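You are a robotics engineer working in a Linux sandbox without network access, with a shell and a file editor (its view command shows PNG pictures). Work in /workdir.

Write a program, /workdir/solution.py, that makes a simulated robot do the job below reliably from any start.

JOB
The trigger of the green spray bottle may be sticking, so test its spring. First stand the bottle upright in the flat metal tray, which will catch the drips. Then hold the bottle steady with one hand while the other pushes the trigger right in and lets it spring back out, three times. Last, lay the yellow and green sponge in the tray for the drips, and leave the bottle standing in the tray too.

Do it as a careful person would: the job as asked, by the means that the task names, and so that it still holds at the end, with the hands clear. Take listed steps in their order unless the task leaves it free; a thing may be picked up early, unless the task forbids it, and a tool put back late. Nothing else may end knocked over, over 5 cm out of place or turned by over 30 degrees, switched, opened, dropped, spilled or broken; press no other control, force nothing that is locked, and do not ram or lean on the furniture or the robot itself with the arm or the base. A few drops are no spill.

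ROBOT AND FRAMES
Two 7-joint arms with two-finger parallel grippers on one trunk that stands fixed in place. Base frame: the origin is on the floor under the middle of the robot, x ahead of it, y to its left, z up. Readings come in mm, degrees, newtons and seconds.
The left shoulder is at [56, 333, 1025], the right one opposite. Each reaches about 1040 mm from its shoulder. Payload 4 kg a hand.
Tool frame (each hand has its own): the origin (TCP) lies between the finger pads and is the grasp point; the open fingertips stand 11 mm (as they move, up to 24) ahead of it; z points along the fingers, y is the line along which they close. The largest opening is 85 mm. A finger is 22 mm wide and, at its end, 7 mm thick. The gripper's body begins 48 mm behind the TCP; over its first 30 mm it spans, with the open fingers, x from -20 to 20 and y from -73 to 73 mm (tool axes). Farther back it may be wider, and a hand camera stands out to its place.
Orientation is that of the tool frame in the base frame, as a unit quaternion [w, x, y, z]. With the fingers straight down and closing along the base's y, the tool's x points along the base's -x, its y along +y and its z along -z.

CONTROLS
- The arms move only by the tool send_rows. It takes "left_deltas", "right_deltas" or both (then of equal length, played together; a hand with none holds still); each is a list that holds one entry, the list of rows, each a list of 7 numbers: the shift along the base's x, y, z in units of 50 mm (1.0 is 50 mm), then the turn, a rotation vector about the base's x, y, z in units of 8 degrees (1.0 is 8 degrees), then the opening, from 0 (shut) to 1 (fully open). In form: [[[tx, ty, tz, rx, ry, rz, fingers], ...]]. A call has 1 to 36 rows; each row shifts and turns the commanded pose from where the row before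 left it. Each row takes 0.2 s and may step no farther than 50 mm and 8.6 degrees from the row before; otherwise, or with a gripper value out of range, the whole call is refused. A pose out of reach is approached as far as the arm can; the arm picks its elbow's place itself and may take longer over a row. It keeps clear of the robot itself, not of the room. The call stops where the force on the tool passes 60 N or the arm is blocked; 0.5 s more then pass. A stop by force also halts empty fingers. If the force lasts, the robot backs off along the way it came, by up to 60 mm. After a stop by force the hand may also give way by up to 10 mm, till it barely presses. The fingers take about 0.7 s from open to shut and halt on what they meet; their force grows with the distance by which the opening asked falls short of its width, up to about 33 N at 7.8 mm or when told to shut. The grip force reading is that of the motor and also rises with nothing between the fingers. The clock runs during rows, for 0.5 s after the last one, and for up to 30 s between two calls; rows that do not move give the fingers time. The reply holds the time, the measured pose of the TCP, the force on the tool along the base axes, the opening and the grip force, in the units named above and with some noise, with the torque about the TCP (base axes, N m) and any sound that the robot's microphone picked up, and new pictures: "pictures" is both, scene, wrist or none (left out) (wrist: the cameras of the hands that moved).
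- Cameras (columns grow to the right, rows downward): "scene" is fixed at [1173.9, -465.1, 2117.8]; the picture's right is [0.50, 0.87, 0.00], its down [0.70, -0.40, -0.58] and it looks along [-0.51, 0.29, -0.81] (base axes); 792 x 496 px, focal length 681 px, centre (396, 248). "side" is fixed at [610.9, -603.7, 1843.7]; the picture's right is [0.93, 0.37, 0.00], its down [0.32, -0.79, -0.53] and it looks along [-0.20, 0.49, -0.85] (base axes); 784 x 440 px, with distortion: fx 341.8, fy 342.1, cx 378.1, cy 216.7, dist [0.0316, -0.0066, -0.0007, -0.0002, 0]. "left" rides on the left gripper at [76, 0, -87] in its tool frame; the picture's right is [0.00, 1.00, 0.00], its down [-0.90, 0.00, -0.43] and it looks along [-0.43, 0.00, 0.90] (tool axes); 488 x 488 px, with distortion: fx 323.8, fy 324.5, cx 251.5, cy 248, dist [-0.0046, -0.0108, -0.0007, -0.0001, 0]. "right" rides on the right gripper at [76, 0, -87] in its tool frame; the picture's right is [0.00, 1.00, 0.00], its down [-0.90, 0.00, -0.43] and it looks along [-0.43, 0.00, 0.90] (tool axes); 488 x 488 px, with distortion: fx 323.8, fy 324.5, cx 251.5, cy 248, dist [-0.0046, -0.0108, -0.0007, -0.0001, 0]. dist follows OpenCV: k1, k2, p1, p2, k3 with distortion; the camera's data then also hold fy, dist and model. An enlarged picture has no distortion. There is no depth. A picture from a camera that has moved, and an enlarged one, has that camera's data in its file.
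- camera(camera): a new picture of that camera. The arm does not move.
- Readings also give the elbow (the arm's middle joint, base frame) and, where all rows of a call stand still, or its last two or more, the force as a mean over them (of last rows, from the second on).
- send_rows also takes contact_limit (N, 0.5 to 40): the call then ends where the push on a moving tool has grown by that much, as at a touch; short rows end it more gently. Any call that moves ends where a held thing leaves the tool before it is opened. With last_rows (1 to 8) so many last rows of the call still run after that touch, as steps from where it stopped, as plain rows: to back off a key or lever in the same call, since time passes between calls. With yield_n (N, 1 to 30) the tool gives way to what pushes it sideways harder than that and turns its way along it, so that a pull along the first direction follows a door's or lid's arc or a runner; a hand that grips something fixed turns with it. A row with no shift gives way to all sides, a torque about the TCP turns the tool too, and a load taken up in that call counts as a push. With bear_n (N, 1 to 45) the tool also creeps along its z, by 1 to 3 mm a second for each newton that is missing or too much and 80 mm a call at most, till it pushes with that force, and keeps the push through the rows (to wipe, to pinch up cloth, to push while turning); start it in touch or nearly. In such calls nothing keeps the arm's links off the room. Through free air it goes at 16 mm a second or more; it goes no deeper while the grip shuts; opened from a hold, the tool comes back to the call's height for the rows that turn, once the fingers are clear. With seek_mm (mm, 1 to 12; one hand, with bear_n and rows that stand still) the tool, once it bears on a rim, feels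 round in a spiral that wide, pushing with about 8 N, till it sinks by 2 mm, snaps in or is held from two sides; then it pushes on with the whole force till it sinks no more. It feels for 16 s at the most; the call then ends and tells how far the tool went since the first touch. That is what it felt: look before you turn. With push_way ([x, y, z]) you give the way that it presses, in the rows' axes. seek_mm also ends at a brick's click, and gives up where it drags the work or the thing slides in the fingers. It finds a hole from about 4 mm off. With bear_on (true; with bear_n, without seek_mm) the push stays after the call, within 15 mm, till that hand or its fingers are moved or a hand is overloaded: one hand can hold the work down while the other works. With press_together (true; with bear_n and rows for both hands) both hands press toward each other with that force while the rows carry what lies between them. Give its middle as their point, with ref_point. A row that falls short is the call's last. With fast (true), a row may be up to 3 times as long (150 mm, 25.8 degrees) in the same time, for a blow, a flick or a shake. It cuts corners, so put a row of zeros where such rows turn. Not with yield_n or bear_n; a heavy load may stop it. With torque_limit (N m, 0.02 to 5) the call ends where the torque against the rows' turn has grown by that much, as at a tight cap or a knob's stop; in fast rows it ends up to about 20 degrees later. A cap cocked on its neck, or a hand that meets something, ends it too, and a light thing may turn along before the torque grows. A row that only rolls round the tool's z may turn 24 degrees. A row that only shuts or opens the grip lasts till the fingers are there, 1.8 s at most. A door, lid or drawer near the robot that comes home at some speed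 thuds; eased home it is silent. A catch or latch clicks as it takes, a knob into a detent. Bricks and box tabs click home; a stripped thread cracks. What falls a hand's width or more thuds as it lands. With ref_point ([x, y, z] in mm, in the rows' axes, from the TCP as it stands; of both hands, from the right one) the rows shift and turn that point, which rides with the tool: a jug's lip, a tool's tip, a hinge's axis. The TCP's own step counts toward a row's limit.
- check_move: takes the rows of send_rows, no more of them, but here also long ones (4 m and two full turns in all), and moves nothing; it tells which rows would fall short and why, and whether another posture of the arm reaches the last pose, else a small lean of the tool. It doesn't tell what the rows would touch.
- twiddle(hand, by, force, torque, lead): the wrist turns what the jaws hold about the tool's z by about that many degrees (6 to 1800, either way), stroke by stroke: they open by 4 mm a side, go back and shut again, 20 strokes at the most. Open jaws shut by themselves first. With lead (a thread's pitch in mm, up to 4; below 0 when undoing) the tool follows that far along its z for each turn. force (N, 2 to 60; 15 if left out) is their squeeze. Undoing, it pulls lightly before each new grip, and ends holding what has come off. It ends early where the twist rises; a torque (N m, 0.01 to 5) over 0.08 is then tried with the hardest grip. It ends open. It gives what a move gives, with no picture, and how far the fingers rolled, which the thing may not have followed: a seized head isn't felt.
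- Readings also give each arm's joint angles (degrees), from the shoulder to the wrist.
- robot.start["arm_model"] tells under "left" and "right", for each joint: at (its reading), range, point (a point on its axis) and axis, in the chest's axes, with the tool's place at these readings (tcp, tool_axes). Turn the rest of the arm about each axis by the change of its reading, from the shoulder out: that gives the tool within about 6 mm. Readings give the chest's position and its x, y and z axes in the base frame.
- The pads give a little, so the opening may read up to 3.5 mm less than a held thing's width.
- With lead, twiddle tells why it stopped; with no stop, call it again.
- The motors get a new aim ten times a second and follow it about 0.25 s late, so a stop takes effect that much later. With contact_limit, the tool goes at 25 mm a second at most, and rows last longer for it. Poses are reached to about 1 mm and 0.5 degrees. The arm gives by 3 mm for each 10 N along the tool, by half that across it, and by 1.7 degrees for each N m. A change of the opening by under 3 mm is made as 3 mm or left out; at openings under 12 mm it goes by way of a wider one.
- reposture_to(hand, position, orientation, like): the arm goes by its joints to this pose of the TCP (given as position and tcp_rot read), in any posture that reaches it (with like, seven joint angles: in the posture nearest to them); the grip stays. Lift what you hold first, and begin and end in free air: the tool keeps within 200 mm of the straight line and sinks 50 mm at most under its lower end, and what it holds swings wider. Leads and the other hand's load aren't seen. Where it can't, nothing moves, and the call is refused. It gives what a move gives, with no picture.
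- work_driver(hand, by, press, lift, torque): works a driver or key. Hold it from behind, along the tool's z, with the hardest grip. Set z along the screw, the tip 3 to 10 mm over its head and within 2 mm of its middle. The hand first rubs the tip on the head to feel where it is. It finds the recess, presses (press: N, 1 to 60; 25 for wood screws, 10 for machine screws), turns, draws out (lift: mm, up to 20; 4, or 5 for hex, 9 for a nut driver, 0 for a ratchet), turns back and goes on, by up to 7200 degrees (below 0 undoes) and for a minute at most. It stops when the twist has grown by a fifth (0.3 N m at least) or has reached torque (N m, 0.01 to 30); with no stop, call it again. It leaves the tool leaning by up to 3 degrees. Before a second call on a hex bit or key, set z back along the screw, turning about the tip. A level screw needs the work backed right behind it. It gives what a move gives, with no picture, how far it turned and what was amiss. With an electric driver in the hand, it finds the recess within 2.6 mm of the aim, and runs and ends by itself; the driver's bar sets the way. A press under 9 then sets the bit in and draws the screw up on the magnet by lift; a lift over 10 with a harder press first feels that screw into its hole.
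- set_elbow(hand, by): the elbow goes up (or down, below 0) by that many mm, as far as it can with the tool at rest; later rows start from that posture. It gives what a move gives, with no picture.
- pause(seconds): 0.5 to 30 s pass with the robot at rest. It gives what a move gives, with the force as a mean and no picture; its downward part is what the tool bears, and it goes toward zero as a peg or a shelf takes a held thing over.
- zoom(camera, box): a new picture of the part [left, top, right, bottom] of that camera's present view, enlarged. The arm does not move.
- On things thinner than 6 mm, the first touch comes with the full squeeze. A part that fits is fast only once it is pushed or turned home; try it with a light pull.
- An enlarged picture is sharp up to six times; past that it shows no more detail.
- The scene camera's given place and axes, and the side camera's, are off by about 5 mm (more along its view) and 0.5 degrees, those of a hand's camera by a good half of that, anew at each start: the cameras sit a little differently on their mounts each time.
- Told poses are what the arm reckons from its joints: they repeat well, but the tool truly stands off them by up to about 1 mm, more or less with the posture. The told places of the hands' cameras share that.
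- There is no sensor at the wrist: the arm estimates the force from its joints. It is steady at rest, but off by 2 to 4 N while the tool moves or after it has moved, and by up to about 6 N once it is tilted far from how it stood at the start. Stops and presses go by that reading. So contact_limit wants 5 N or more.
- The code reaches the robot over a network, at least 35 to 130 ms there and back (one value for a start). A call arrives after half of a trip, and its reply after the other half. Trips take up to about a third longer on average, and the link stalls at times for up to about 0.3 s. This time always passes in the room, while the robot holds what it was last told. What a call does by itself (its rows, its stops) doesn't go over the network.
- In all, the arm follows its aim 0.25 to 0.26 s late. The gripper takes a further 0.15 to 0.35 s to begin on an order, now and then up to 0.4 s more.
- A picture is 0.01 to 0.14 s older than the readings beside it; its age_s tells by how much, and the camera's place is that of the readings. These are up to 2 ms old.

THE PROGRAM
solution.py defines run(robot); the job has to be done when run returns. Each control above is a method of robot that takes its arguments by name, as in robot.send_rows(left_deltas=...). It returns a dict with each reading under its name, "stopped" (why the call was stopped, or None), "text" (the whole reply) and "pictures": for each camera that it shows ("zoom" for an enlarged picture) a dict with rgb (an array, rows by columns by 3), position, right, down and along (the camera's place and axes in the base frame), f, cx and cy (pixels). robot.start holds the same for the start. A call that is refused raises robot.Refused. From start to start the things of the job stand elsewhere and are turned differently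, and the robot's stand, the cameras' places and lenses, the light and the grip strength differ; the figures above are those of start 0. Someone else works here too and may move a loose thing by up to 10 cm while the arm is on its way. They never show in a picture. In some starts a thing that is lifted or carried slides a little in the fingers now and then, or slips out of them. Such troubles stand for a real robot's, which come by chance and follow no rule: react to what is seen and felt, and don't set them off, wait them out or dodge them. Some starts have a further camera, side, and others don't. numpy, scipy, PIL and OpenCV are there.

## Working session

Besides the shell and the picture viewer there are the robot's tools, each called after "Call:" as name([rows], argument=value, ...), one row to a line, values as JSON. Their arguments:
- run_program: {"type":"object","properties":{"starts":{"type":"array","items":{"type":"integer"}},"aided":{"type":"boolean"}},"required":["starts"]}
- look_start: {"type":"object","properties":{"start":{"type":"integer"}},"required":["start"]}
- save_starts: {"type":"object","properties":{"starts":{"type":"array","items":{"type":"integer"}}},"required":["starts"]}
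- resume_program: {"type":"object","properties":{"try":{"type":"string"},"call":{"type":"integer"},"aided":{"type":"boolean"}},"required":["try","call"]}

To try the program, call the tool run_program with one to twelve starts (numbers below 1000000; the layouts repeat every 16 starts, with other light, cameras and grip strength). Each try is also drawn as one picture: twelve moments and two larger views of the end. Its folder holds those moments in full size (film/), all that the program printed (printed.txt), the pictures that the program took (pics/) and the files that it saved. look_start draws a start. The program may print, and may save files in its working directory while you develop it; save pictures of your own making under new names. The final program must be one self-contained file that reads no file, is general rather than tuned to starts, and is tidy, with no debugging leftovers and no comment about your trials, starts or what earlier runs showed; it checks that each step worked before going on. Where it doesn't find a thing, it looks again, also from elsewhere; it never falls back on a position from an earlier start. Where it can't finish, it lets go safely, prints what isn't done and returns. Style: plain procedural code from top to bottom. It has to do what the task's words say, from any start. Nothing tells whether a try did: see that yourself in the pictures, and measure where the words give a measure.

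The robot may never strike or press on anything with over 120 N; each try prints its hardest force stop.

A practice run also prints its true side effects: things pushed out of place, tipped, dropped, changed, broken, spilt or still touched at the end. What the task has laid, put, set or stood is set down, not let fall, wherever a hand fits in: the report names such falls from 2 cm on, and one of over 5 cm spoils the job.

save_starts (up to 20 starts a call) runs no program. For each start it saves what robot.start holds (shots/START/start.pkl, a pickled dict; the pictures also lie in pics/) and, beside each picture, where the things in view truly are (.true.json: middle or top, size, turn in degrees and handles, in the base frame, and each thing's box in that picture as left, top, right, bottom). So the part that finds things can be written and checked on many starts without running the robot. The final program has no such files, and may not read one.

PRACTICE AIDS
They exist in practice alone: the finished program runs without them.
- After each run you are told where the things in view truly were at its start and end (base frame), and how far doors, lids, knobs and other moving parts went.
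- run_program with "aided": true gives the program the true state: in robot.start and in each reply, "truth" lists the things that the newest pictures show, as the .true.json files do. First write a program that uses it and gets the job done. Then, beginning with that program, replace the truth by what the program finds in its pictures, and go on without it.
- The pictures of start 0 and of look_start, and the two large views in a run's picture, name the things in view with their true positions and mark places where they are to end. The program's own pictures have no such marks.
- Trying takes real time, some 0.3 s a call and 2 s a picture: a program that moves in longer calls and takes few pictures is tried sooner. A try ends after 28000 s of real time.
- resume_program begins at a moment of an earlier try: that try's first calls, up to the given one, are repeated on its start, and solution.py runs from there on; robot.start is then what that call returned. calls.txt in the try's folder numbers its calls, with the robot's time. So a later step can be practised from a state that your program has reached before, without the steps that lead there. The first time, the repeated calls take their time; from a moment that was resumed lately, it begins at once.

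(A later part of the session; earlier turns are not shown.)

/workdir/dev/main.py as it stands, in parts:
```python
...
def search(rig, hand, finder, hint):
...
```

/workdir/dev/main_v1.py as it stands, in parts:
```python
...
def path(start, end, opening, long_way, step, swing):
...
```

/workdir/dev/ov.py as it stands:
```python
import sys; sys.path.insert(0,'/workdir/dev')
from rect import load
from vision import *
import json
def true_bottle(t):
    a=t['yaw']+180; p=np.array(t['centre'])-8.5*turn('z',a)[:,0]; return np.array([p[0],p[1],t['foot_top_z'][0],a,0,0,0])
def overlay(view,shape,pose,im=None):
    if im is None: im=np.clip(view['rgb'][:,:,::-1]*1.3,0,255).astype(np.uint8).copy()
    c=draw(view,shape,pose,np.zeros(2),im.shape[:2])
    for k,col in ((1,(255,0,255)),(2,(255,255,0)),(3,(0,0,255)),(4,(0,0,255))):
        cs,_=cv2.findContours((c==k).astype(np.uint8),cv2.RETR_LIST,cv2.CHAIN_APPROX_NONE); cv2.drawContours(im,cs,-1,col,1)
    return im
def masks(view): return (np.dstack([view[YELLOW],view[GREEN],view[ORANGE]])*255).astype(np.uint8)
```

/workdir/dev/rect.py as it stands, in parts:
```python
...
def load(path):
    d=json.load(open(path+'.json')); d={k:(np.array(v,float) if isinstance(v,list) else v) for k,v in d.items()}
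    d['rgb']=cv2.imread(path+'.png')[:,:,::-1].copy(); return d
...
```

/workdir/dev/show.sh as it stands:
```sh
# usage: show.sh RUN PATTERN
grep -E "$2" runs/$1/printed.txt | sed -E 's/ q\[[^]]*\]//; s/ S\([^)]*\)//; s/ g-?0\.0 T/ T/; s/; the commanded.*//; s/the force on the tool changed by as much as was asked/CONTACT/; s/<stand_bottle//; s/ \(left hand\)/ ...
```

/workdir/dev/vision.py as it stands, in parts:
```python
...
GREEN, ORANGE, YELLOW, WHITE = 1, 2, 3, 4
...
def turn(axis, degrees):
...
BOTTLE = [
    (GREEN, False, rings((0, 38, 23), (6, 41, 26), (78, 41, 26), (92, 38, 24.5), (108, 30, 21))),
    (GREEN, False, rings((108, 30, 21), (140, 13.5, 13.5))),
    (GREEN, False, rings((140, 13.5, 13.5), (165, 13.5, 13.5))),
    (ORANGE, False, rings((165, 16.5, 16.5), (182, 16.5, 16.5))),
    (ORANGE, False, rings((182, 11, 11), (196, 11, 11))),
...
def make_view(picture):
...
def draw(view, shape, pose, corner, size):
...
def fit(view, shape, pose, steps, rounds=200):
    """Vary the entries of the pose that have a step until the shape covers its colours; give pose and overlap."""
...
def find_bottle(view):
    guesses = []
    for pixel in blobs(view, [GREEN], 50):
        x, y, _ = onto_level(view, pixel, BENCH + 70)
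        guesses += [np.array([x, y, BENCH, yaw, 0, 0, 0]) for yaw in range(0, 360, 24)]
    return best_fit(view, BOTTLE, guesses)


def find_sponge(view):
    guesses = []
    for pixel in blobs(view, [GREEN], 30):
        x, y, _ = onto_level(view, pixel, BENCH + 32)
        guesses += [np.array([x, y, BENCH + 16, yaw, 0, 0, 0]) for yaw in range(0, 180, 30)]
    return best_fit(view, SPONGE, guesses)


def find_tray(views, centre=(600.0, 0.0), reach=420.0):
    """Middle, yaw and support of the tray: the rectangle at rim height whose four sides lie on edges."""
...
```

```bash
cd /workdir && cat > dev/digest.py <<'E'
import sys,re,glob
import numpy as np
for d in sorted(sum((glob.glob(f'/workdir/runs/{a}_start*') for a in sys.argv[1:]),[]),key=lambda d:(d.split('/')[-1][:3],int(d.split('start')[-1]))):
    L=open(d+'/printed.txt').read().split('\n')
    g=[float(m.group(1)) for l in L for m in re.finditer(r' g(-?\d+\.\d)(?= T\(| S\(|  press|#| *$)',l)]
    peaks=[];cur=0
    for v in g:
        if v>1: cur=max(cur,v)
        elif cur: peaks.append(cur);cur=0
    P=[re.search(r'press (\S+) (\S+) (\S+) (\S+) (\S+)',l) for l in L]; P=[[float(x) for x in m.groups()] for m in P if m]
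    fmax=max([p[4] for p in P],default=0)
    first=[P[i][3] for i in range(len(P)) if P[i][2]>0.7 and (i==0 or P[i][1]==0 and P[i-1][2]<=0.7)]
    ch=[round(float(l.split()[1]),3) for l in L if l.startswith('change ')]
    ev=[];last={}
    for l in L:
        n=l.split()[0] if l.startswith('#') else ''
        for k,pat in (('B',r'B\((-?\d+),(-?\d+),(-?\d+) (-?\d+) t(\d+)'),('T',r'T\((-?\d+),(-?\d+)'),('S',r'S\((-?\d+),(-?\d+),(-?\d+)')):
            m=re.search(pat,l)
            if not m: continue
            v=np.array([int(x) for x in m.groups()])
            if k in last:
                dd=np.linalg.norm(v[:2]-last[k][:2])
                busy=('carry' in l and k=='B') or (k=='S' and re.search('move<lay_sponge|move<bring',l))
                if dd>(6 if k=='T' else 12) and not busy: ev.append(f'{n}{k}moved{dd:.0f}')
                if k=='B' and last[k][2]-v[2]>4 and 'set_down' not in l: ev.append(f'{n}slide{last[k][2]-v[2]}')
                if k=='B' and v[4]>5>=last[k][4]: ev.append(f'{n}tilt{v[4]}')
            last[k]=v
        if 'move<stand_bottle' in l and ' w24' in l: ev.append(n+'liftslip')
        if 'stopped' in l and 'as much as was asked' not in l: ev.append(n+'STOP:'+l.split('stopped')[1][9:50])
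        if 'as much as was asked' in l and re.search('move<take_',l): ev.append(n+'TAKECONTACT')
        if 'REFUSED' in l or 'Traceback' in l: ev.append(l[:120])
    print(d.split('/')[-1],'peaks',peaks,'F',fmax,'touch',first,'chg',max(ch,default=0),'grasps',sum('set_jaws<take_head' in l for l in L),sum('set_jaws<take_sponge' in l for l in L),' '.join(ev),'|',' '.join(l.strip() for l in L if re.match('presses|sponge |Not done|The ',l)))
E
python3 dev/digest.py 010 011
```

```text
010_start0 peaks [20.0, 20.0, 20.0] F 18.3 touch [27.9, 27.7, 28.2] chg 0.028 grasps 3 1 #29slide41 | presses 3 sponge True
010_start3 peaks [20.0, 20.0, 20.0] F 23.2 touch [31.5, 30.6, 30.5] chg 0.049 grasps 4 1 #31slide40 #31tilt7 #48liftslip #76slide6 | presses 3 sponge True
010_start4 peaks [20.0, 20.0, 20.0] F 18.8 touch [33.3, 32.6, 32.8] chg 0.044 grasps 5 1 #18liftslip #46slide40 #66slide24 | presses 3 sponge True
010_start5 peaks [20.0, 20.0, 20.0] F 19.7 touch [31.7, 32.6, 31.2] chg 0.031 grasps 2 1  | presses 3 sponge True
010_start6 peaks [20.0, 20.0, 20.0] F 21.3 touch [29.1, 28.9] chg 0.049 grasps 2 1  | presses 3 sponge True
010_start13 peaks [] F 0 touch [] chg 0 grasps 0 0  | 
011_start7 peaks [20.0, 20.0, 20.0] F 20.2 touch [31.3, 31.0] chg 0.037 grasps 2 1  | presses 3 sponge True
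011_start8 peaks [20.0, 20.0, 20.0] F 18.1 touch [31.7, 30.6, 30.7] chg 0.061 grasps 3 1 #32slide41 #60slide6 | presses 3 sponge True
011_start9 peaks [20.0, 20.0, 20.0] F 15.9 touch [25.2, 24.2, 24.4] chg 0.039 grasps 2 1  | presses 3 sponge True
011_start10 peaks [20.0, 20.0, 20.0] F 22.4 touch [30.3, 29.4, 29.8] chg 0.056 grasps 3 1 #22liftslip #50slide5 | presses 3 sponge True
011_start11 peaks [20.0, 20.0, 20.0] F 26.0 touch [29.5, 29.4] chg 0.036 grasps 4 1 #49Bmoved12 #49tilt6 #49liftslip #49STOP: (left hand): the held thing left the too #51Bmoved13 | presses 3 sponge True
011_start12 peaks [20.0, 20.0, 20.0] F 15.5 touch [27.8, 29.1, 28.0] chg 0.037 grasps 4 1  | presses 3 sponge True
011_start13 peaks [20.0, 20.0, 20.0] F 23.2 touch [28.1, 28.1, 27.0] chg 0.044 grasps 5 1  | presses 3 sponge True
011_start14 peaks [20.0, 20.0, 20.0] F 18.9 touch [31.1, 29.2, 29.0] chg 0.044 grasps 2 1  | presses 3 sponge True
011_start15 peaks [20.0, 20.0, 20.0] F 19.5 touch [31.6, 31.8, 32.1] chg 0.047 grasps 3 1  | presses 3 sponge True
011_start16 peaks [20.0, 20.0, 20.0] F 21.9 touch [27.0, 27.2] chg 0.036 grasps 2 1  | presses 3 sponge True
011_start17 peaks [20.0, 20.0, 20.0] F 25.0 touch [33.6, 33.5, 33.7] chg 0.039 grasps 2 1  | presses 3 sponge True
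011_start18 peaks [20.0, 20.0, 20.0] F 23.6 touch [32.3, 31.8, 30.8] chg 0.042 grasps 2 1  | presses 3 sponge True
```

```bash
cd /workdir && P="<carry|set_down|move<stand_b|set_jaws<take_head"; echo 4; sh dev/show.sh 010_start4 "$P" | sed -n '16,32p'; echo 11; sh dev/show.sh 011_start11 "$P" | sed -n '1,24p'; echo 12;  sh dev/show.sh 011_start12 "$P" | grep -B2 -A2 "set_down"| head -24;  echo 13;  sh dev/show.sh 011_start13 "$P" | grep -B1 "move<set_down"; echo 15;  sh dev/show.sh 011_start15 "$P" | grep -B1 "move<set_down"
```

```text
4
#48 t56.6 set_jaws<let_go<set_down l [541, 315, 1087] w85.2 g0.1 F[0.9, 0.9, -2.7] B(538,318,860 0 t0) T(532,80 -90) 
#49 t57.9 move<let_go<set_down l [540, 315, 1166] w85.2 g0.0 F[2.5, 0.1, -2.7] B(538,318,860 0 t0) T(532,80 -90) 
#62 t65.8 set_jaws<take_head l [540, 318, 1046] w32.9 g23.7 F[0.8, 1.0, -1.4] B(538,318,860 0 t0) T(532,80 -90) 
#63 t67.3 move<run l [541, 318, 1087] w32.9 g23.9 F[-0.5, 2.0, -6.5] B(540,318,901 0 t0) T(532,80 -90) 
#65 t69.0 move<carry l [541, 292, 1088] w32.9 g23.5 F[0.9, 2.6, -8.4] B(540,292,902 0 t0) T(532,80 -90) 
#66 t70.1 move<carry l [541, 286, 1088] w34.1 g0.0 F[0.9, 2.3, -0.9] B(539,290,878 1 t1) T(532,80 -90) stopped in row 2: CONTACT
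#67 t70.8 move<carry l [541, 286, 1090] w23.9 g23.7 F[0.7, 1.9, -7.4] B(539,287,880 1 t1) T(532,80 -90) 
#68 t73.2 move<carry l [541, 241, 1096] w23.9 g23.6 F[0.9, 1.4, -6.7] B(539,243,886 1 t1) T(532,80 -90) 
#69 t74.9 move<carry l [540, 216, 1092] w23.9 g24.0 F[-1.2, 0.5, -8.7] B(538,218,882 1 t1) T(532,80 -90) 
#70 t76.7 move<set_down l [540, 216, 1074] w23.9 g24.1 F[-1.2, 1.4, -6.2] B(539,219,864 1 t1) T(532,80 -90) stopped in row 6: CONTACT
#71 t78.2 set_jaws<let_go<set_down l [540, 216, 1074] w85.2 g0.0 F[-0.2, 1.7, -1.7] B(539,221,864 1 t0) T(532,80 -90) 
#72 t79.6 move<let_go<set_down l [539, 216, 1154] w85.2 g0.1 F[1.7, -0.1, -1.0] B(539,221,864 1 t0) T(532,80 -90) 
#84 t86.9 set_jaws<take_head l [541, 221, 1051] w32.9 g23.8 F[1.6, 0.9, -0.6] B(539,221,864 1 t0) T(532,80 -90) 
#85 t88.3 move<run l [541, 222, 1086] w32.9 g23.5 F[0.6, 2.0, -5.6] B(538,221,899 0 t1) T(532,80 -90) 
#87 t89.5 move<carry l [541, 206, 1088] w32.9 g23.7 F[2.9, 0.2, -6.8] B(538,206,900 -22 t1) T(532,80 -90) 
#88 t90.6 move<carry l [540, 191, 1085] w32.9 g23.7 F[1.2, 1.5, -6.8] B(538,192,897 -45 t1) T(532,80 -90) 
#89 t91.8 move<carry l [540, 175, 1087] w32.9 g23.8 F[1.5, 1.4, -7.0] B(539,178,899 -68 t0) T(532,80 -90) 
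11
#21 t31.1 set_jaws<take_head l [550, 461, 1047] w32.7 g31.2 F[0.6, 1.4, 1.2] B(549,460,860 -24 t0) T(530,-61 -90) 
#22 t32.6 move<run l [550, 461, 1087] w32.7 g30.4 F[0.4, 1.6, -6.7] B(548,461,900 -24 t1) T(530,-61 -90) 
#24 t34.4 move<carry l [549, 434, 1087] w32.7 g30.8 F[-0.7, 1.9, -6.1] B(548,434,900 -21 t0) T(530,-61 -90) 
#25 t36.1 move<carry l [548, 405, 1087] w32.7 g30.4 F[-2.0, 1.1, -6.0] B(547,405,900 -19 t1) T(530,-61 -90) 
#26 t37.7 move<carry l [546, 379, 1088] w32.7 g30.7 F[-0.7, 2.7, -6.4] B(546,378,901 -17 t0) T(530,-61 -90) 
#27 t39.4 move<carry l [546, 351, 1087] w32.7 g31.1 F[-0.6, 2.1, -4.6] B(545,350,900 -15 t0) T(530,-61 -90) 
#28 t41.1 move<carry l [545, 324, 1087] w32.7 g30.8 F[0.0, 2.4, -6.8] B(545,324,900 -12 t0) T(530,-61 -90) 
#29 t42.8 move<carry l [544, 295, 1087] w32.7 g31.4 F[0.3, 2.1, -4.4] B(543,294,900 -10 t0) T(530,-61 -90) 
#30 t44.5 move<carry l [542, 268, 1087] w32.7 g30.1 F[1.2, 3.5, -6.9] B(542,268,900 -7 t0) T(530,-61 -90) 
#31 t46.1 move<carry l [543, 240, 1087] w32.7 g30.6 F[-0.7, -0.1, -5.3] B(542,240,900 -5 t0) T(530,-61 -90) 
#32 t48.9 move<set_down l [542, 240, 1047] w32.7 g30.5 F[-0.7, 1.2, -4.3] B(542,240,860 -5 t1) T(530,-61 -90) stopped in row 11: CONTACT
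#33 t50.9 set_jaws<let_go<set_down l [542, 240, 1047] w85.3 g0.0 F[-2.3, 0.2, -0.2] B(541,239,860 -5 t0) T(530,-61 -90) 
#34 t52.5 move<let_go<set_down l [542, 240, 1126] w85.3 g0.0 F[0.5, 1.4, -0.2] B(541,239,860 -5 t0) T(530,-61 -90) 
#48 t60.0 set_jaws<take_head l [542, 239, 1046] w32.7 g30.8 F[1.4, 0.7, -0.9] B(541,240,860 -5 t0) T(530,-61 -90) 
#49 t61.5 move<run l [542, 241, 1084] w24.0 g31.0 F[1.2, 0.6, -2.0] B(553,239,858 -5 t6) T(530,-61 -90) stopped in row 5: the held thing left the tool
#50 t62.6 move<set_down l [541, 240, 1083] w24.0 g30.6 F[0.8, 1.7, 0.3] B(552,239,857 -5 t5) T(530,-61 -90) stopped in row 3: CONTACT
#51 t64.4 set_jaws<let_go<set_down l [541, 240, 1083] w85.3 g0.1 F[1.9, 0.8, -0.4] B(539,238,859 -6 t2) T(530,-61 -90) 
#52 t66.0 move<let_go<set_down l [542, 241, 1163] w85.3 g0.1 F[1.3, 1.0, -2.2] B(542,240,860 -6 t0) T(530,-61 -90) 
#66 t74.4 set_jaws<take_head l [543, 239, 1047] w32.7 g30.7 F[1.0, -0.2, 1.4] B(542,240,860 -6 t0) T(530,-61 -90) 
#67 t75.8 move<run l [543, 240, 1087] w32.7 g30.6 F[-0.9, 1.2, -5.6] B(541,239,899 -6 t1) T(530,-61 -90) 
#69 t77.5 move<carry l [542, 213, 1087] w32.7 g31.1 F[0.1, 1.9, -5.4] B(540,212,899 -3 t1) T(530,-61 -90) 
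#70 t79.2 move<carry l [540, 185, 1087] w32.7 g30.7 F[0.6, 1.0, -7.6] B(538,185,900 0 t0) T(530,-61 -90) 
#73 t81.2 move<carry l [540, 157, 1087] w32.7 g31.5 F[0.3, 1.4, -5.6] B(538,157,899 0 t0) T(530,-61 -90) 
#74 t82.8 move<carry l [540, 130, 1088] w32.7 g30.9 F[1.9, 3.0, -5.0] B(538,129,900 0 t0) T(530,-61 -90) 
12
#22 t31.2 move<run l [590, 369, 1086] w32.6 g33.0 F[2.5, 3.0, -6.5] B(591,368,898 -48 t1) T(591,30 -90) 
#24 t32.8 move<carry l [584, 347, 1087] w32.6 g32.9 F[-1.2, 1.4, -6.5] B(585,346,898 -36 t1) T(591,30 -90) 
#25 t35.5 move<set_down l [585, 346, 1048] w32.6 g32.7 F[-0.5, 1.2, -5.2] B(586,346,860 -36 t1) T(591,30 -90) stopped in row 11: CONTACT
#26 t37.2 set_jaws<let_go<set_down l [584, 346, 1048] w85.1 g0.0 F[0.7, 1.6, -1.0] B(587,347,860 -36 t0) T(591,30 -90) 
#27 t38.8 move<let_go<set_down l [584, 346, 1128] w85.1 g0.0 F[0.6, 2.1, -0.4] B(587,347,860 -36 t0) T(591,30 -90) 
#41 t47.2 set_jaws<take_head l [585, 347, 1047] w32.6 g32.9 F[0.3, 0.8, 1.1] B(586,346,860 -36 t1) T(591,30 -90) 
#42 t48.8 move<run l [585, 346, 1086] w32.6 g32.4 F[0.8, 1.5, -6.5] B(586,346,900 -36 t1) T(591,30 -90) 
--
#54 t63.8 move<carry l [565, 112, 1087] w32.6 g32.6 F[1.4, 0.4, -5.9] B(567,113,900 1 t1) T(591,30 -90) 
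#57 t65.7 move<carry l [565, 113, 1087] w32.6 g32.5 F[-2.5, 3.7, -6.5] B(567,112,900 -22 t1) T(591,30 -90) stopped in row 3: CONTACT
#58 t68.3 move<set_down l [565, 113, 1050] w32.6 g32.8 F[1.3, 0.9, -5.3] B(566,112,864 -22 t1) T(591,30 -90) stopped in row 10: CONTACT
#59 t69.7 set_jaws<let_go<set_down l [565, 112, 1051] w85.1 g0.1 F[1.6, 0.0, -0.6] B(567,113,864 -22 t0) T(591,30 -90) 
#60 t71.2 move<let_go<set_down l [565, 113, 1130] w85.1 g0.0 F[0.1, 1.3, -1.9] B(567,113,864 -22 t0) T(591,30 -90) 
#72 t78.9 set_jaws<take_head l [566, 113, 1051] w32.6 g32.8 F[0.2, 0.6, -1.3] B(566,112,864 -22 t0) T(591,30 -90) 
#73 t80.3 move<run l [565, 112, 1086] w32.6 g33.1 F[0.1, 0.5, -6.2] B(565,112,899 -22 t1) T(591,30 -90) 
--
#76 t82.9 move<carry l [565, 112, 1087] w32.6 g32.9 F[0.7, 3.0, -4.8] B(566,112,899 -67 t1) T(591,30 -90) 
#77 t84.2 move<carry l [566, 113, 1088] w32.6 g32.4 F[1.7, 1.5, -6.2] B(566,111,900 -89 t0) T(591,30 -90) 
#79 t87.0 move<set_down l [566, 113, 1051] w32.6 g33.0 F[0.7, 0.0, -5.6] B(566,111,864 -89 t0) T(591,30 -90) stopped in row 10: CONTACT
#80 t88.6 set_jaws<let_go<set_down l [566, 113, 1051] w84.8 g0.1 F[0.5, 1.2, -0.6] B(566,112,864 -89 t0) T(591,30 -90) 
#81 t90.0 move<let_go<set_down l [566, 113, 1131] w84.8 g0.0 F[0.5, 0.7, -2.8] B(566,112,864 -89 t0) T(591,30 -90) 
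#91 t97.6 set_jaws<take_head<test_trigger l [565, 114, 1050] w32.6 g32.9 F[-1.1, 1.9, 0.8] B(565,112,864 -89 t1) T(591,30 -90) 
13
#22 t31.1 move<run l [635, 421, 1087] w23.9 g28.8 F[0.1, 0.5, -2.1] B(638,423,862 10 t0) T(584,56 -88) 
#23 t32.4 move<set_down l [635, 422, 1085] w23.9 g28.6 F[0.3, 1.7, -0.2] B(638,423,860 10 t0) T(584,56 -88) stopped in row 4: CONTACT
--
#42 t47.1 move<carry l [618, 397, 1087] w32.8 g28.7 F[-1.5, -1.5, -5.5] B(620,398,899 8 t1) T(584,56 -88) 
#43 t49.9 move<set_down l [618, 396, 1047] w32.8 g29.0 F[-0.1, 0.6, -5.0] B(620,398,860 8 t1) T(584,56 -88) stopped in row 11: CONTACT
--
#63 t64.8 move<carry l [581, 350, 1086] w32.8 g28.7 F[3.9, 1.2, -5.6] B(583,351,899 4 t1) T(584,56 -88) 
#64 t67.4 move<set_down l [581, 350, 1048] w32.8 g28.9 F[0.3, -2.0, -4.2] B(583,350,860 4 t1) T(584,56 -88) stopped in row 11: CONTACT
--
#98 t97.7 move<carry l [550, 141, 1088] w32.8 g28.5 F[1.6, 0.4, -5.1] B(550,137,901 -93 t1) T(584,56 -88) 
#100 t100.5 move<set_down l [549, 140, 1050] w32.8 g28.7 F[0.2, 1.0, -5.8] B(549,137,864 -93 t1) T(584,56 -88) stopped in row 10: CONTACT
15
#31 t41.9 move<carry l [512, 223, 1093] w32.8 g42.7 F[0.4, 1.8, -4.0] B(512,223,905 0 t1) T(486,80 -90) 
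#32 t44.7 move<set_down l [512, 223, 1051] w32.8 g42.5 F[1.3, -0.2, -3.5] B(512,223,864 0 t1) T(486,80 -90) stopped in row 11: CONTACT
--
#52 t61.1 move<carry l [513, 165, 1088] w32.8 g42.8 F[0.9, 1.3, -5.6] B(513,164,900 -90 t1) T(486,80 -90) 
#54 t63.9 move<set_down l [513, 165, 1051] w32.8 g43.0 F[0.5, -1.2, -5.3] B(514,164,864 -90 t1) T(486,80 -90) stopped in row 10: CONTACT
```

```bash
cd /workdir && cat > dev/data.py <<'E'
import sys; sys.path.insert(0,'/workdir/dev')
from ov import *
import pickle,glob
def views(*runs):
    for r in runs:
        for f in sorted(glob.glob(f'/workdir/runs/{r}_start*/**/v[0-9]*.pkl',recursive=True)):
            d=pickle.load(open(f,'rb')); d['file']=f
            yield d
def view_of(d):
    p=dict(d['pic']); p['rgb']=cv2.imdecode(p['rgb'],1); return make_view(p)
def wrap(a,p=360): return (a+p/2)%p-p/2
E
cat > dev/t4.py <<'E'
from data import *
from multiprocessing import Pool
cv2.setNumThreads(1)
def job(d):
    t=d['truth']['drying tray']; v=view_of(d)
    m,yaw,s=find_tray([v],np.array(t['centre'][:2])+[21,-13],150)
    return d['file'].split('runs/')[1],d['camera'],np.round(m-t['centre'][:2],1),round(wrap(yaw-t['yaw'],180),1),round(s,2)
D=[d for d in views(*sys.argv[1:]) if d['chain'][0] in('see_tray','locate_tray')]
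with Pool(8) as p: R=p.map(job,D)
E=np.array([np.r_[r[2],r[3],r[4]] for r in R]); print(len(R),'mean',E.mean(0).round(2),'sd',E.std(0).round(2),'min',E.min(0),'max',E.max(0))
for r in R:
    if np.abs(r[2]).max()>7 or abs(r[3])>2.5: print(*r)
E
nproc; cd dev && time python3 t4.py 011
```

```text
2
92 mean [-1.41 -0.69  0.02  0.34] sd [2.88 2.78 0.21 0.04] min [-6.9  -8.    0.    0.24] max [3.5  6.4  2.   0.41]
011_start18/v140.pkl left [-1.5 -8. ] 0.0 0.32
real	0m8.073s
user	0m14.952s
sys	0m0.559s
```

```bash
cd /workdir && cat > dev/t5.py <<'E'
from data import *
from multiprocessing import Pool
import collections
cv2.setNumThreads(1)
def job(d):
    v=view_of(d); out=[]
    c=d['chain']
    if c[0]=='refit_bottle' or c[:2]==['search','stand_bottle']:
        tb=true_bottle(d['truth']['small spray bottle'])
        if c[0]=='search': p,s=find_bottle(v)
        else: p,s=fit(v,BOTTLE,tb+[3,-3,0,3,0,0,0],[4,4,0,4,0,0,0])
        h=v['eye'][2]-860
        ws=find_sponge(v)
        ws=ws[1] if ws[0] is not None and np.linalg.norm(ws[0][:2]-tb[:2])<200 else 0
        e=turn('z',-tb[3])[:2,:2]@(p[:2]-tb[:2])
        nozzle=(v['eye']-tb[:3])@turn('z',tb[3])[:,0]>0
        return ('B',c[0],'far' if h>400 else 'pre' if h>310 else 'at', 'noz' if nozzle and h<400 else ''),[*e,wrap(p[3]-tb[3]),s,ws],d['file']
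    if c[0]=='take_sponge' or c[:2]==['search','lay_sponge']:
        t=np.array(d['truth']['sponge']['centre']); p,s=find_sponge(v); h=v['eye'][2]-860
        wb=find_bottle(v); wb=wb[1] if wb[0] is not None and np.linalg.norm(wb[0][:2]-t[:2])<100 else 0
        return ('S',c[0],'far' if h>400 else 'pre' if h>220 else 'at',''),[*(p[:2]-t[:2]),0,s,wb],d['file']
with Pool(2) as p: R=[r for r in p.map(job,list(views(*sys.argv[1:]))) if r]
G=collections.defaultdict(list)
for k,e,f in R: G[k].append((e,f))
np.set_printoptions(precision=2,suppress=True,linewidth=200)
for k,l in sorted(G.items()):
    E=np.array([e for e,f in l]); print(k,len(l),'\n  mean',E.mean(0),'sd',E.std(0),'\n  min',E.min(0),'max',E.max(0), min(l,key=lambda x:x[0][3])[1].split('runs/')[1])
E
cd dev && time python3 t5.py 011
```

```text
('B', 'refit_bottle', 'at', '') 4 
  mean [-3.    0.48  0.3   0.89  0.62] sd [1.38 1.49 0.98 0.03 0.03] 
  min [-4.55 -1.42 -1.28  0.86  0.57] max [-1.6   2.5   1.18  0.93  0.65] 011_start16/v051.pkl
('B', 'refit_bottle', 'at', 'noz') 30 
  mean [ 0.35 -0.42 -0.2   0.86  0.33] sd [1.83 2.04 1.63 0.04 0.03] 
  min [-4.82 -5.35 -2.55  0.76  0.25] max [2.2  4.   2.99 0.9  0.39] 011_start15/v065.pkl
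('B', 'refit_bottle', 'pre', '') 6 
  mean [-1.9  -0.41  0.08  0.79  0.27] sd [1.36 0.99 0.39 0.09 0.19] 
  min [-3.44 -1.63 -0.32  0.68  0.  ] max [-0.02  1.18  0.88  0.9   0.44] 011_start14/v053.pkl
('B', 'refit_bottle', 'pre', 'noz') 50 
  mean [-0.1  -0.49 -0.31  0.76  0.02] sd [1.9  1.98 1.45 0.04 0.06] 
  min [-5.12 -4.52 -3.16  0.65  0.  ] max [2.57 3.96 2.64 0.86 0.27] 011_start13/v108.pkl
('B', 'search', 'far', '') 12 
  mean [-1.72 -1.22  0.34  0.8   0.54] sd [2.63 2.44 0.73 0.06 0.1 ] 
  min [-7.46 -5.23 -0.66  0.68  0.33] max [1.4  3.85 1.55 0.87 0.66] 011_start13/v008.pkl
('S', 'search', 'far', '') 24 
  mean [1.04 0.08 0.   0.92 0.27] sd [2.76 2.81 0.   0.01 0.27] 
  min [-3.83 -6.37  0.    0.88  0.  ] max [7.52 4.11 0.   0.94 0.62] 011_start17/v135.pkl
('S', 'take_sponge', 'at', '') 12 
  mean [ 0.73 -0.33  0.    0.91  0.3 ] sd [1.65 2.05 0.   0.04 0.09] 
  min [-2.45 -4.51  0.    0.83  0.  ] max [3.11 3.57 0.   0.96 0.36] 011_start18/v134.pkl
('S', 'take_sponge', 'pre', '') 12 
  mean [ 0.43 -0.3   0.    0.91  0.26] sd [1.83 2.06 0.   0.03 0.01] 
  min [-3.11 -4.47  0.    0.84  0.26] max [2.6  3.67 0.   0.94 0.27] 011_start18/v132.pkl
real	0m21.542s
user	0m41.010s
sys	0m0.246s
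```

```bash
cd /workdir/dev && cat > t6.py <<'E'
from data import *
ims=[]
for f in sys.argv[1:]:
    d=pickle.load(open('/workdir/runs/'+f,'rb')); v=view_of(d); tb=true_bottle(d['truth']['small spray bottle'])
    p,s=fit(v,BOTTLE,tb,[4,4,0,4,0,0,0]); print(f,np.round(p-tb,1),round(s,2))
    ims.append(np.vstack([overlay(v,BOTTLE,p),masks(v)]))
cv2.imwrite('/workdir/tmp/a.png',np.hstack(ims))
E
python3 t6.py 011_start13/v108.pkl 011_start14/v053.pkl 011_start15/v065.pkl 011_start13/v008.pkl
```

```text
011_start13/v108.pkl [-0.9  2.3  0.  -0.8  0.   0.   0. ] 0.69
011_start14/v053.pkl [0.4 0.4 0.  0.5 0.  0.  0. ] 0.68
011_start15/v065.pkl [-0.2 -1.2  0.  -2.2  0.   0.   0. ] 0.82
011_start13/v008.pkl [-5.1 -4.   0.  -1.1  0.   0.   0. ] 0.68
```

View /workdir/tmp/a.png

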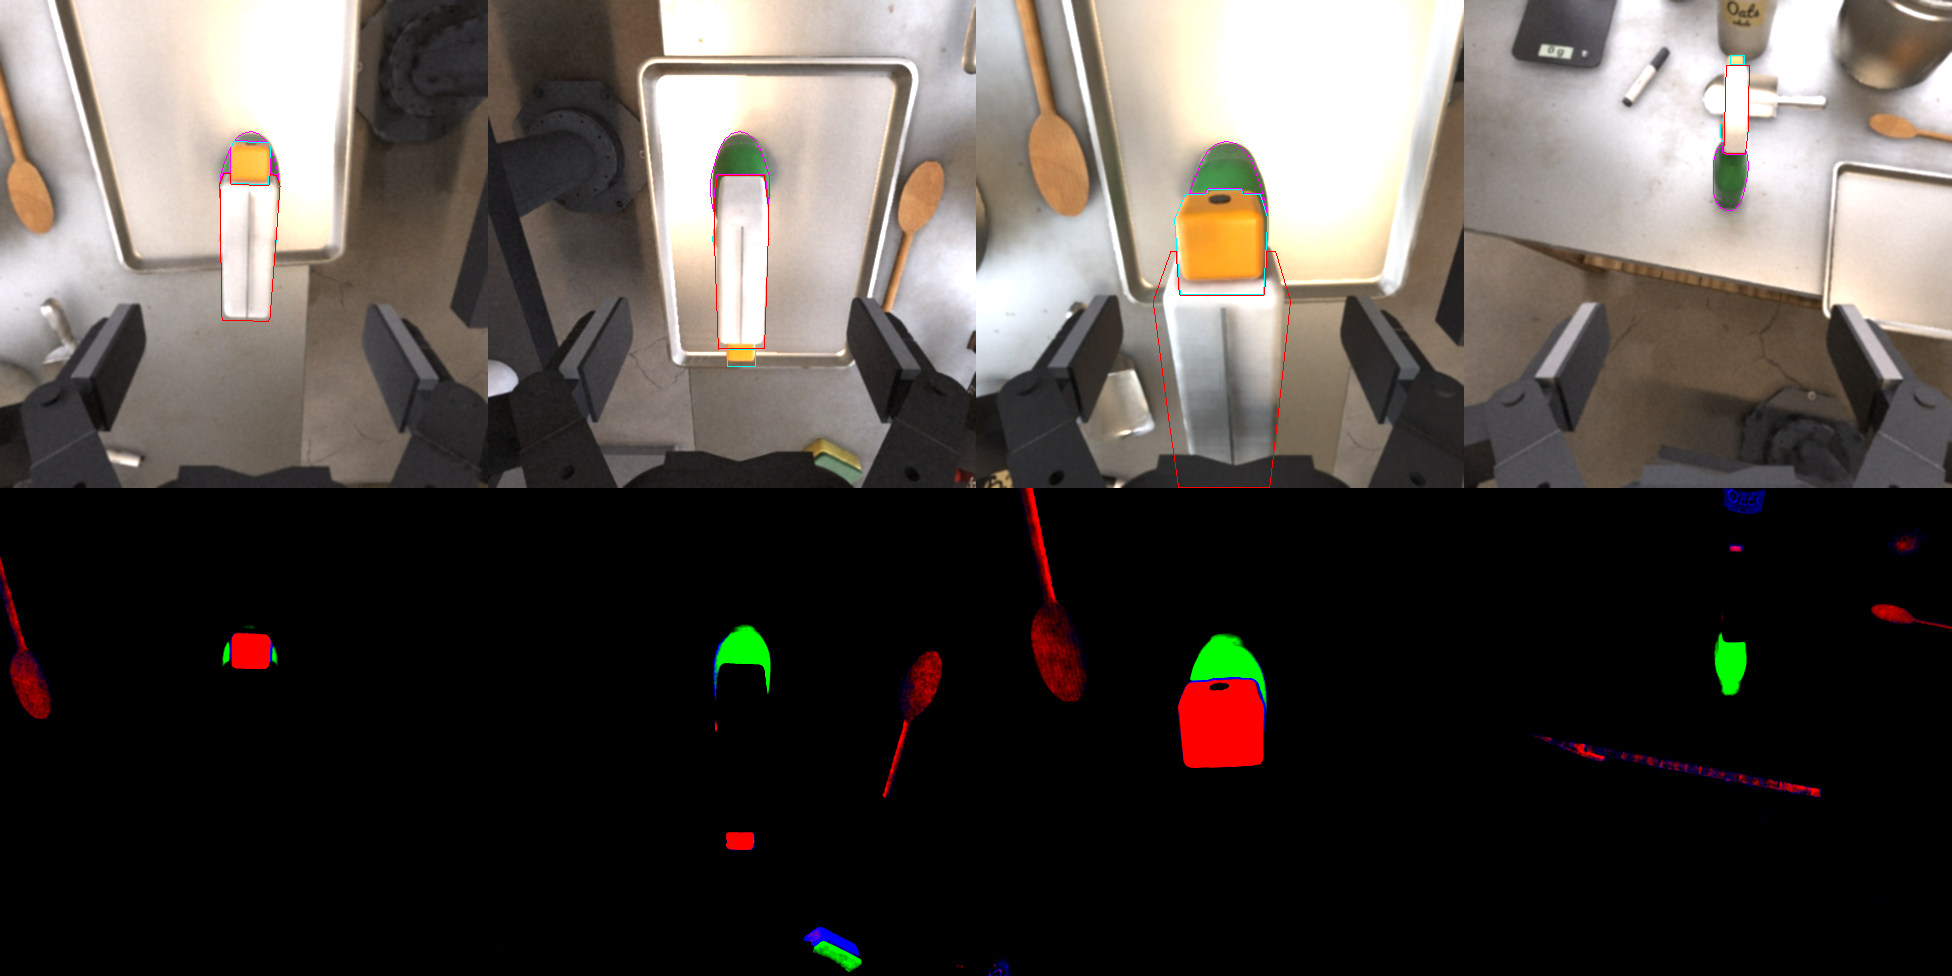

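```bash
cd /workdir/dev && cat > t7.py <<'E'
from data import *
ims=[]
for d in views('011'):
    if d['chain'][0]!='test_trigger': continue
    v=view_of(d); tb=true_bottle(d['truth']['small spray bottle'])
    p,s=fit(v,BOTTLE,tb,[3,3,3,3,0,0,0])
    out=[]
    for g in (0,5,10,15,20):
        q=p.copy(); q[6]=g
        out.append(round(fit(v,BOTTLE,q,[3,3,3,0,0,0,0],120)[1],3))
    q,s2=fit(v,BOTTLE,p+[0,0,0,0,0,0,8],[3,3,3,0,0,0,6],300)
    M=[(draw(v,BOTTLE,p+[0,0,0,0,0,0,g],np.zeros(2),(488,488))==ORANGE).astype(np.float32) for g in (0,8,20)]
    M=[cv2.GaussianBlur(m,(0,0),1) for m in M]
    ys,xs=np.nonzero(M[0]>0.5); t=M[0][ys.min()-12:ys.max()+12,xs.min()-12:xs.max()+12]
    ch=[round(float(cv2.matchTemplate(m[ys.min()-24:ys.max()+24,xs.min()-24:xs.max()+24],t,cv2.TM_SQDIFF).min()/t.sum()),3) for m in M[1:]]
    print(d['file'].split('runs/')[1],round(s,2),out,round(q[6],1),ch)
E
python3 t7.py | awk 'NR%4==2'
```

```text
011_start10/v095.pkl 0.91 [0.91, 0.905, 0.896, 0.885, 0.874] 0.1 [0.031, 0.102]
011_start11/v122.pkl 0.91 [0.91, 0.906, 0.9, 0.885, 0.872] -0.0 [0.032, 0.113]
011_start12/v112.pkl 0.92 [0.917, 0.915, 0.905, 0.893, 0.882] -0.4 [0.035, 0.113]
011_start13/v134.pkl 0.91 [0.908, 0.904, 0.894, 0.881, 0.869] 0.6 [0.036, 0.114]
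011_start14/v080.pkl 0.91 [0.905, 0.907, 0.894, 0.881, 0.868] 3.3 [0.039, 0.123]
011_start15/v089.pkl 0.9 [0.899, 0.898, 0.888, 0.876, 0.865] 1.5 [0.03, 0.102]
011_start16/v074.pkl 0.91 [0.914, 0.911, 0.9, 0.888, 0.875] 1.3 [0.035, 0.115]
011_start17/v081.pkl 0.91 [0.907, 0.904, 0.894, 0.882, 0.871] 0.5 [0.033, 0.111]
011_start18/v077.pkl 0.91 [0.905, 0.902, 0.891, 0.877, 0.865] 2.5 [0.035, 0.115]
011_start7/v093.pkl 0.9 [0.905, 0.905, 0.895, 0.885, 0.876] 0.9 [0.031, 0.105]
011_start8/v100.pkl 0.91 [0.911, 0.908, 0.896, 0.886, 0.874] 0.0 [0.03, 0.103]
011_start9/v077.pkl 0.92 [0.922, 0.92, 0.91, 0.898, 0.885] 2.3 [0.032, 0.11]
```

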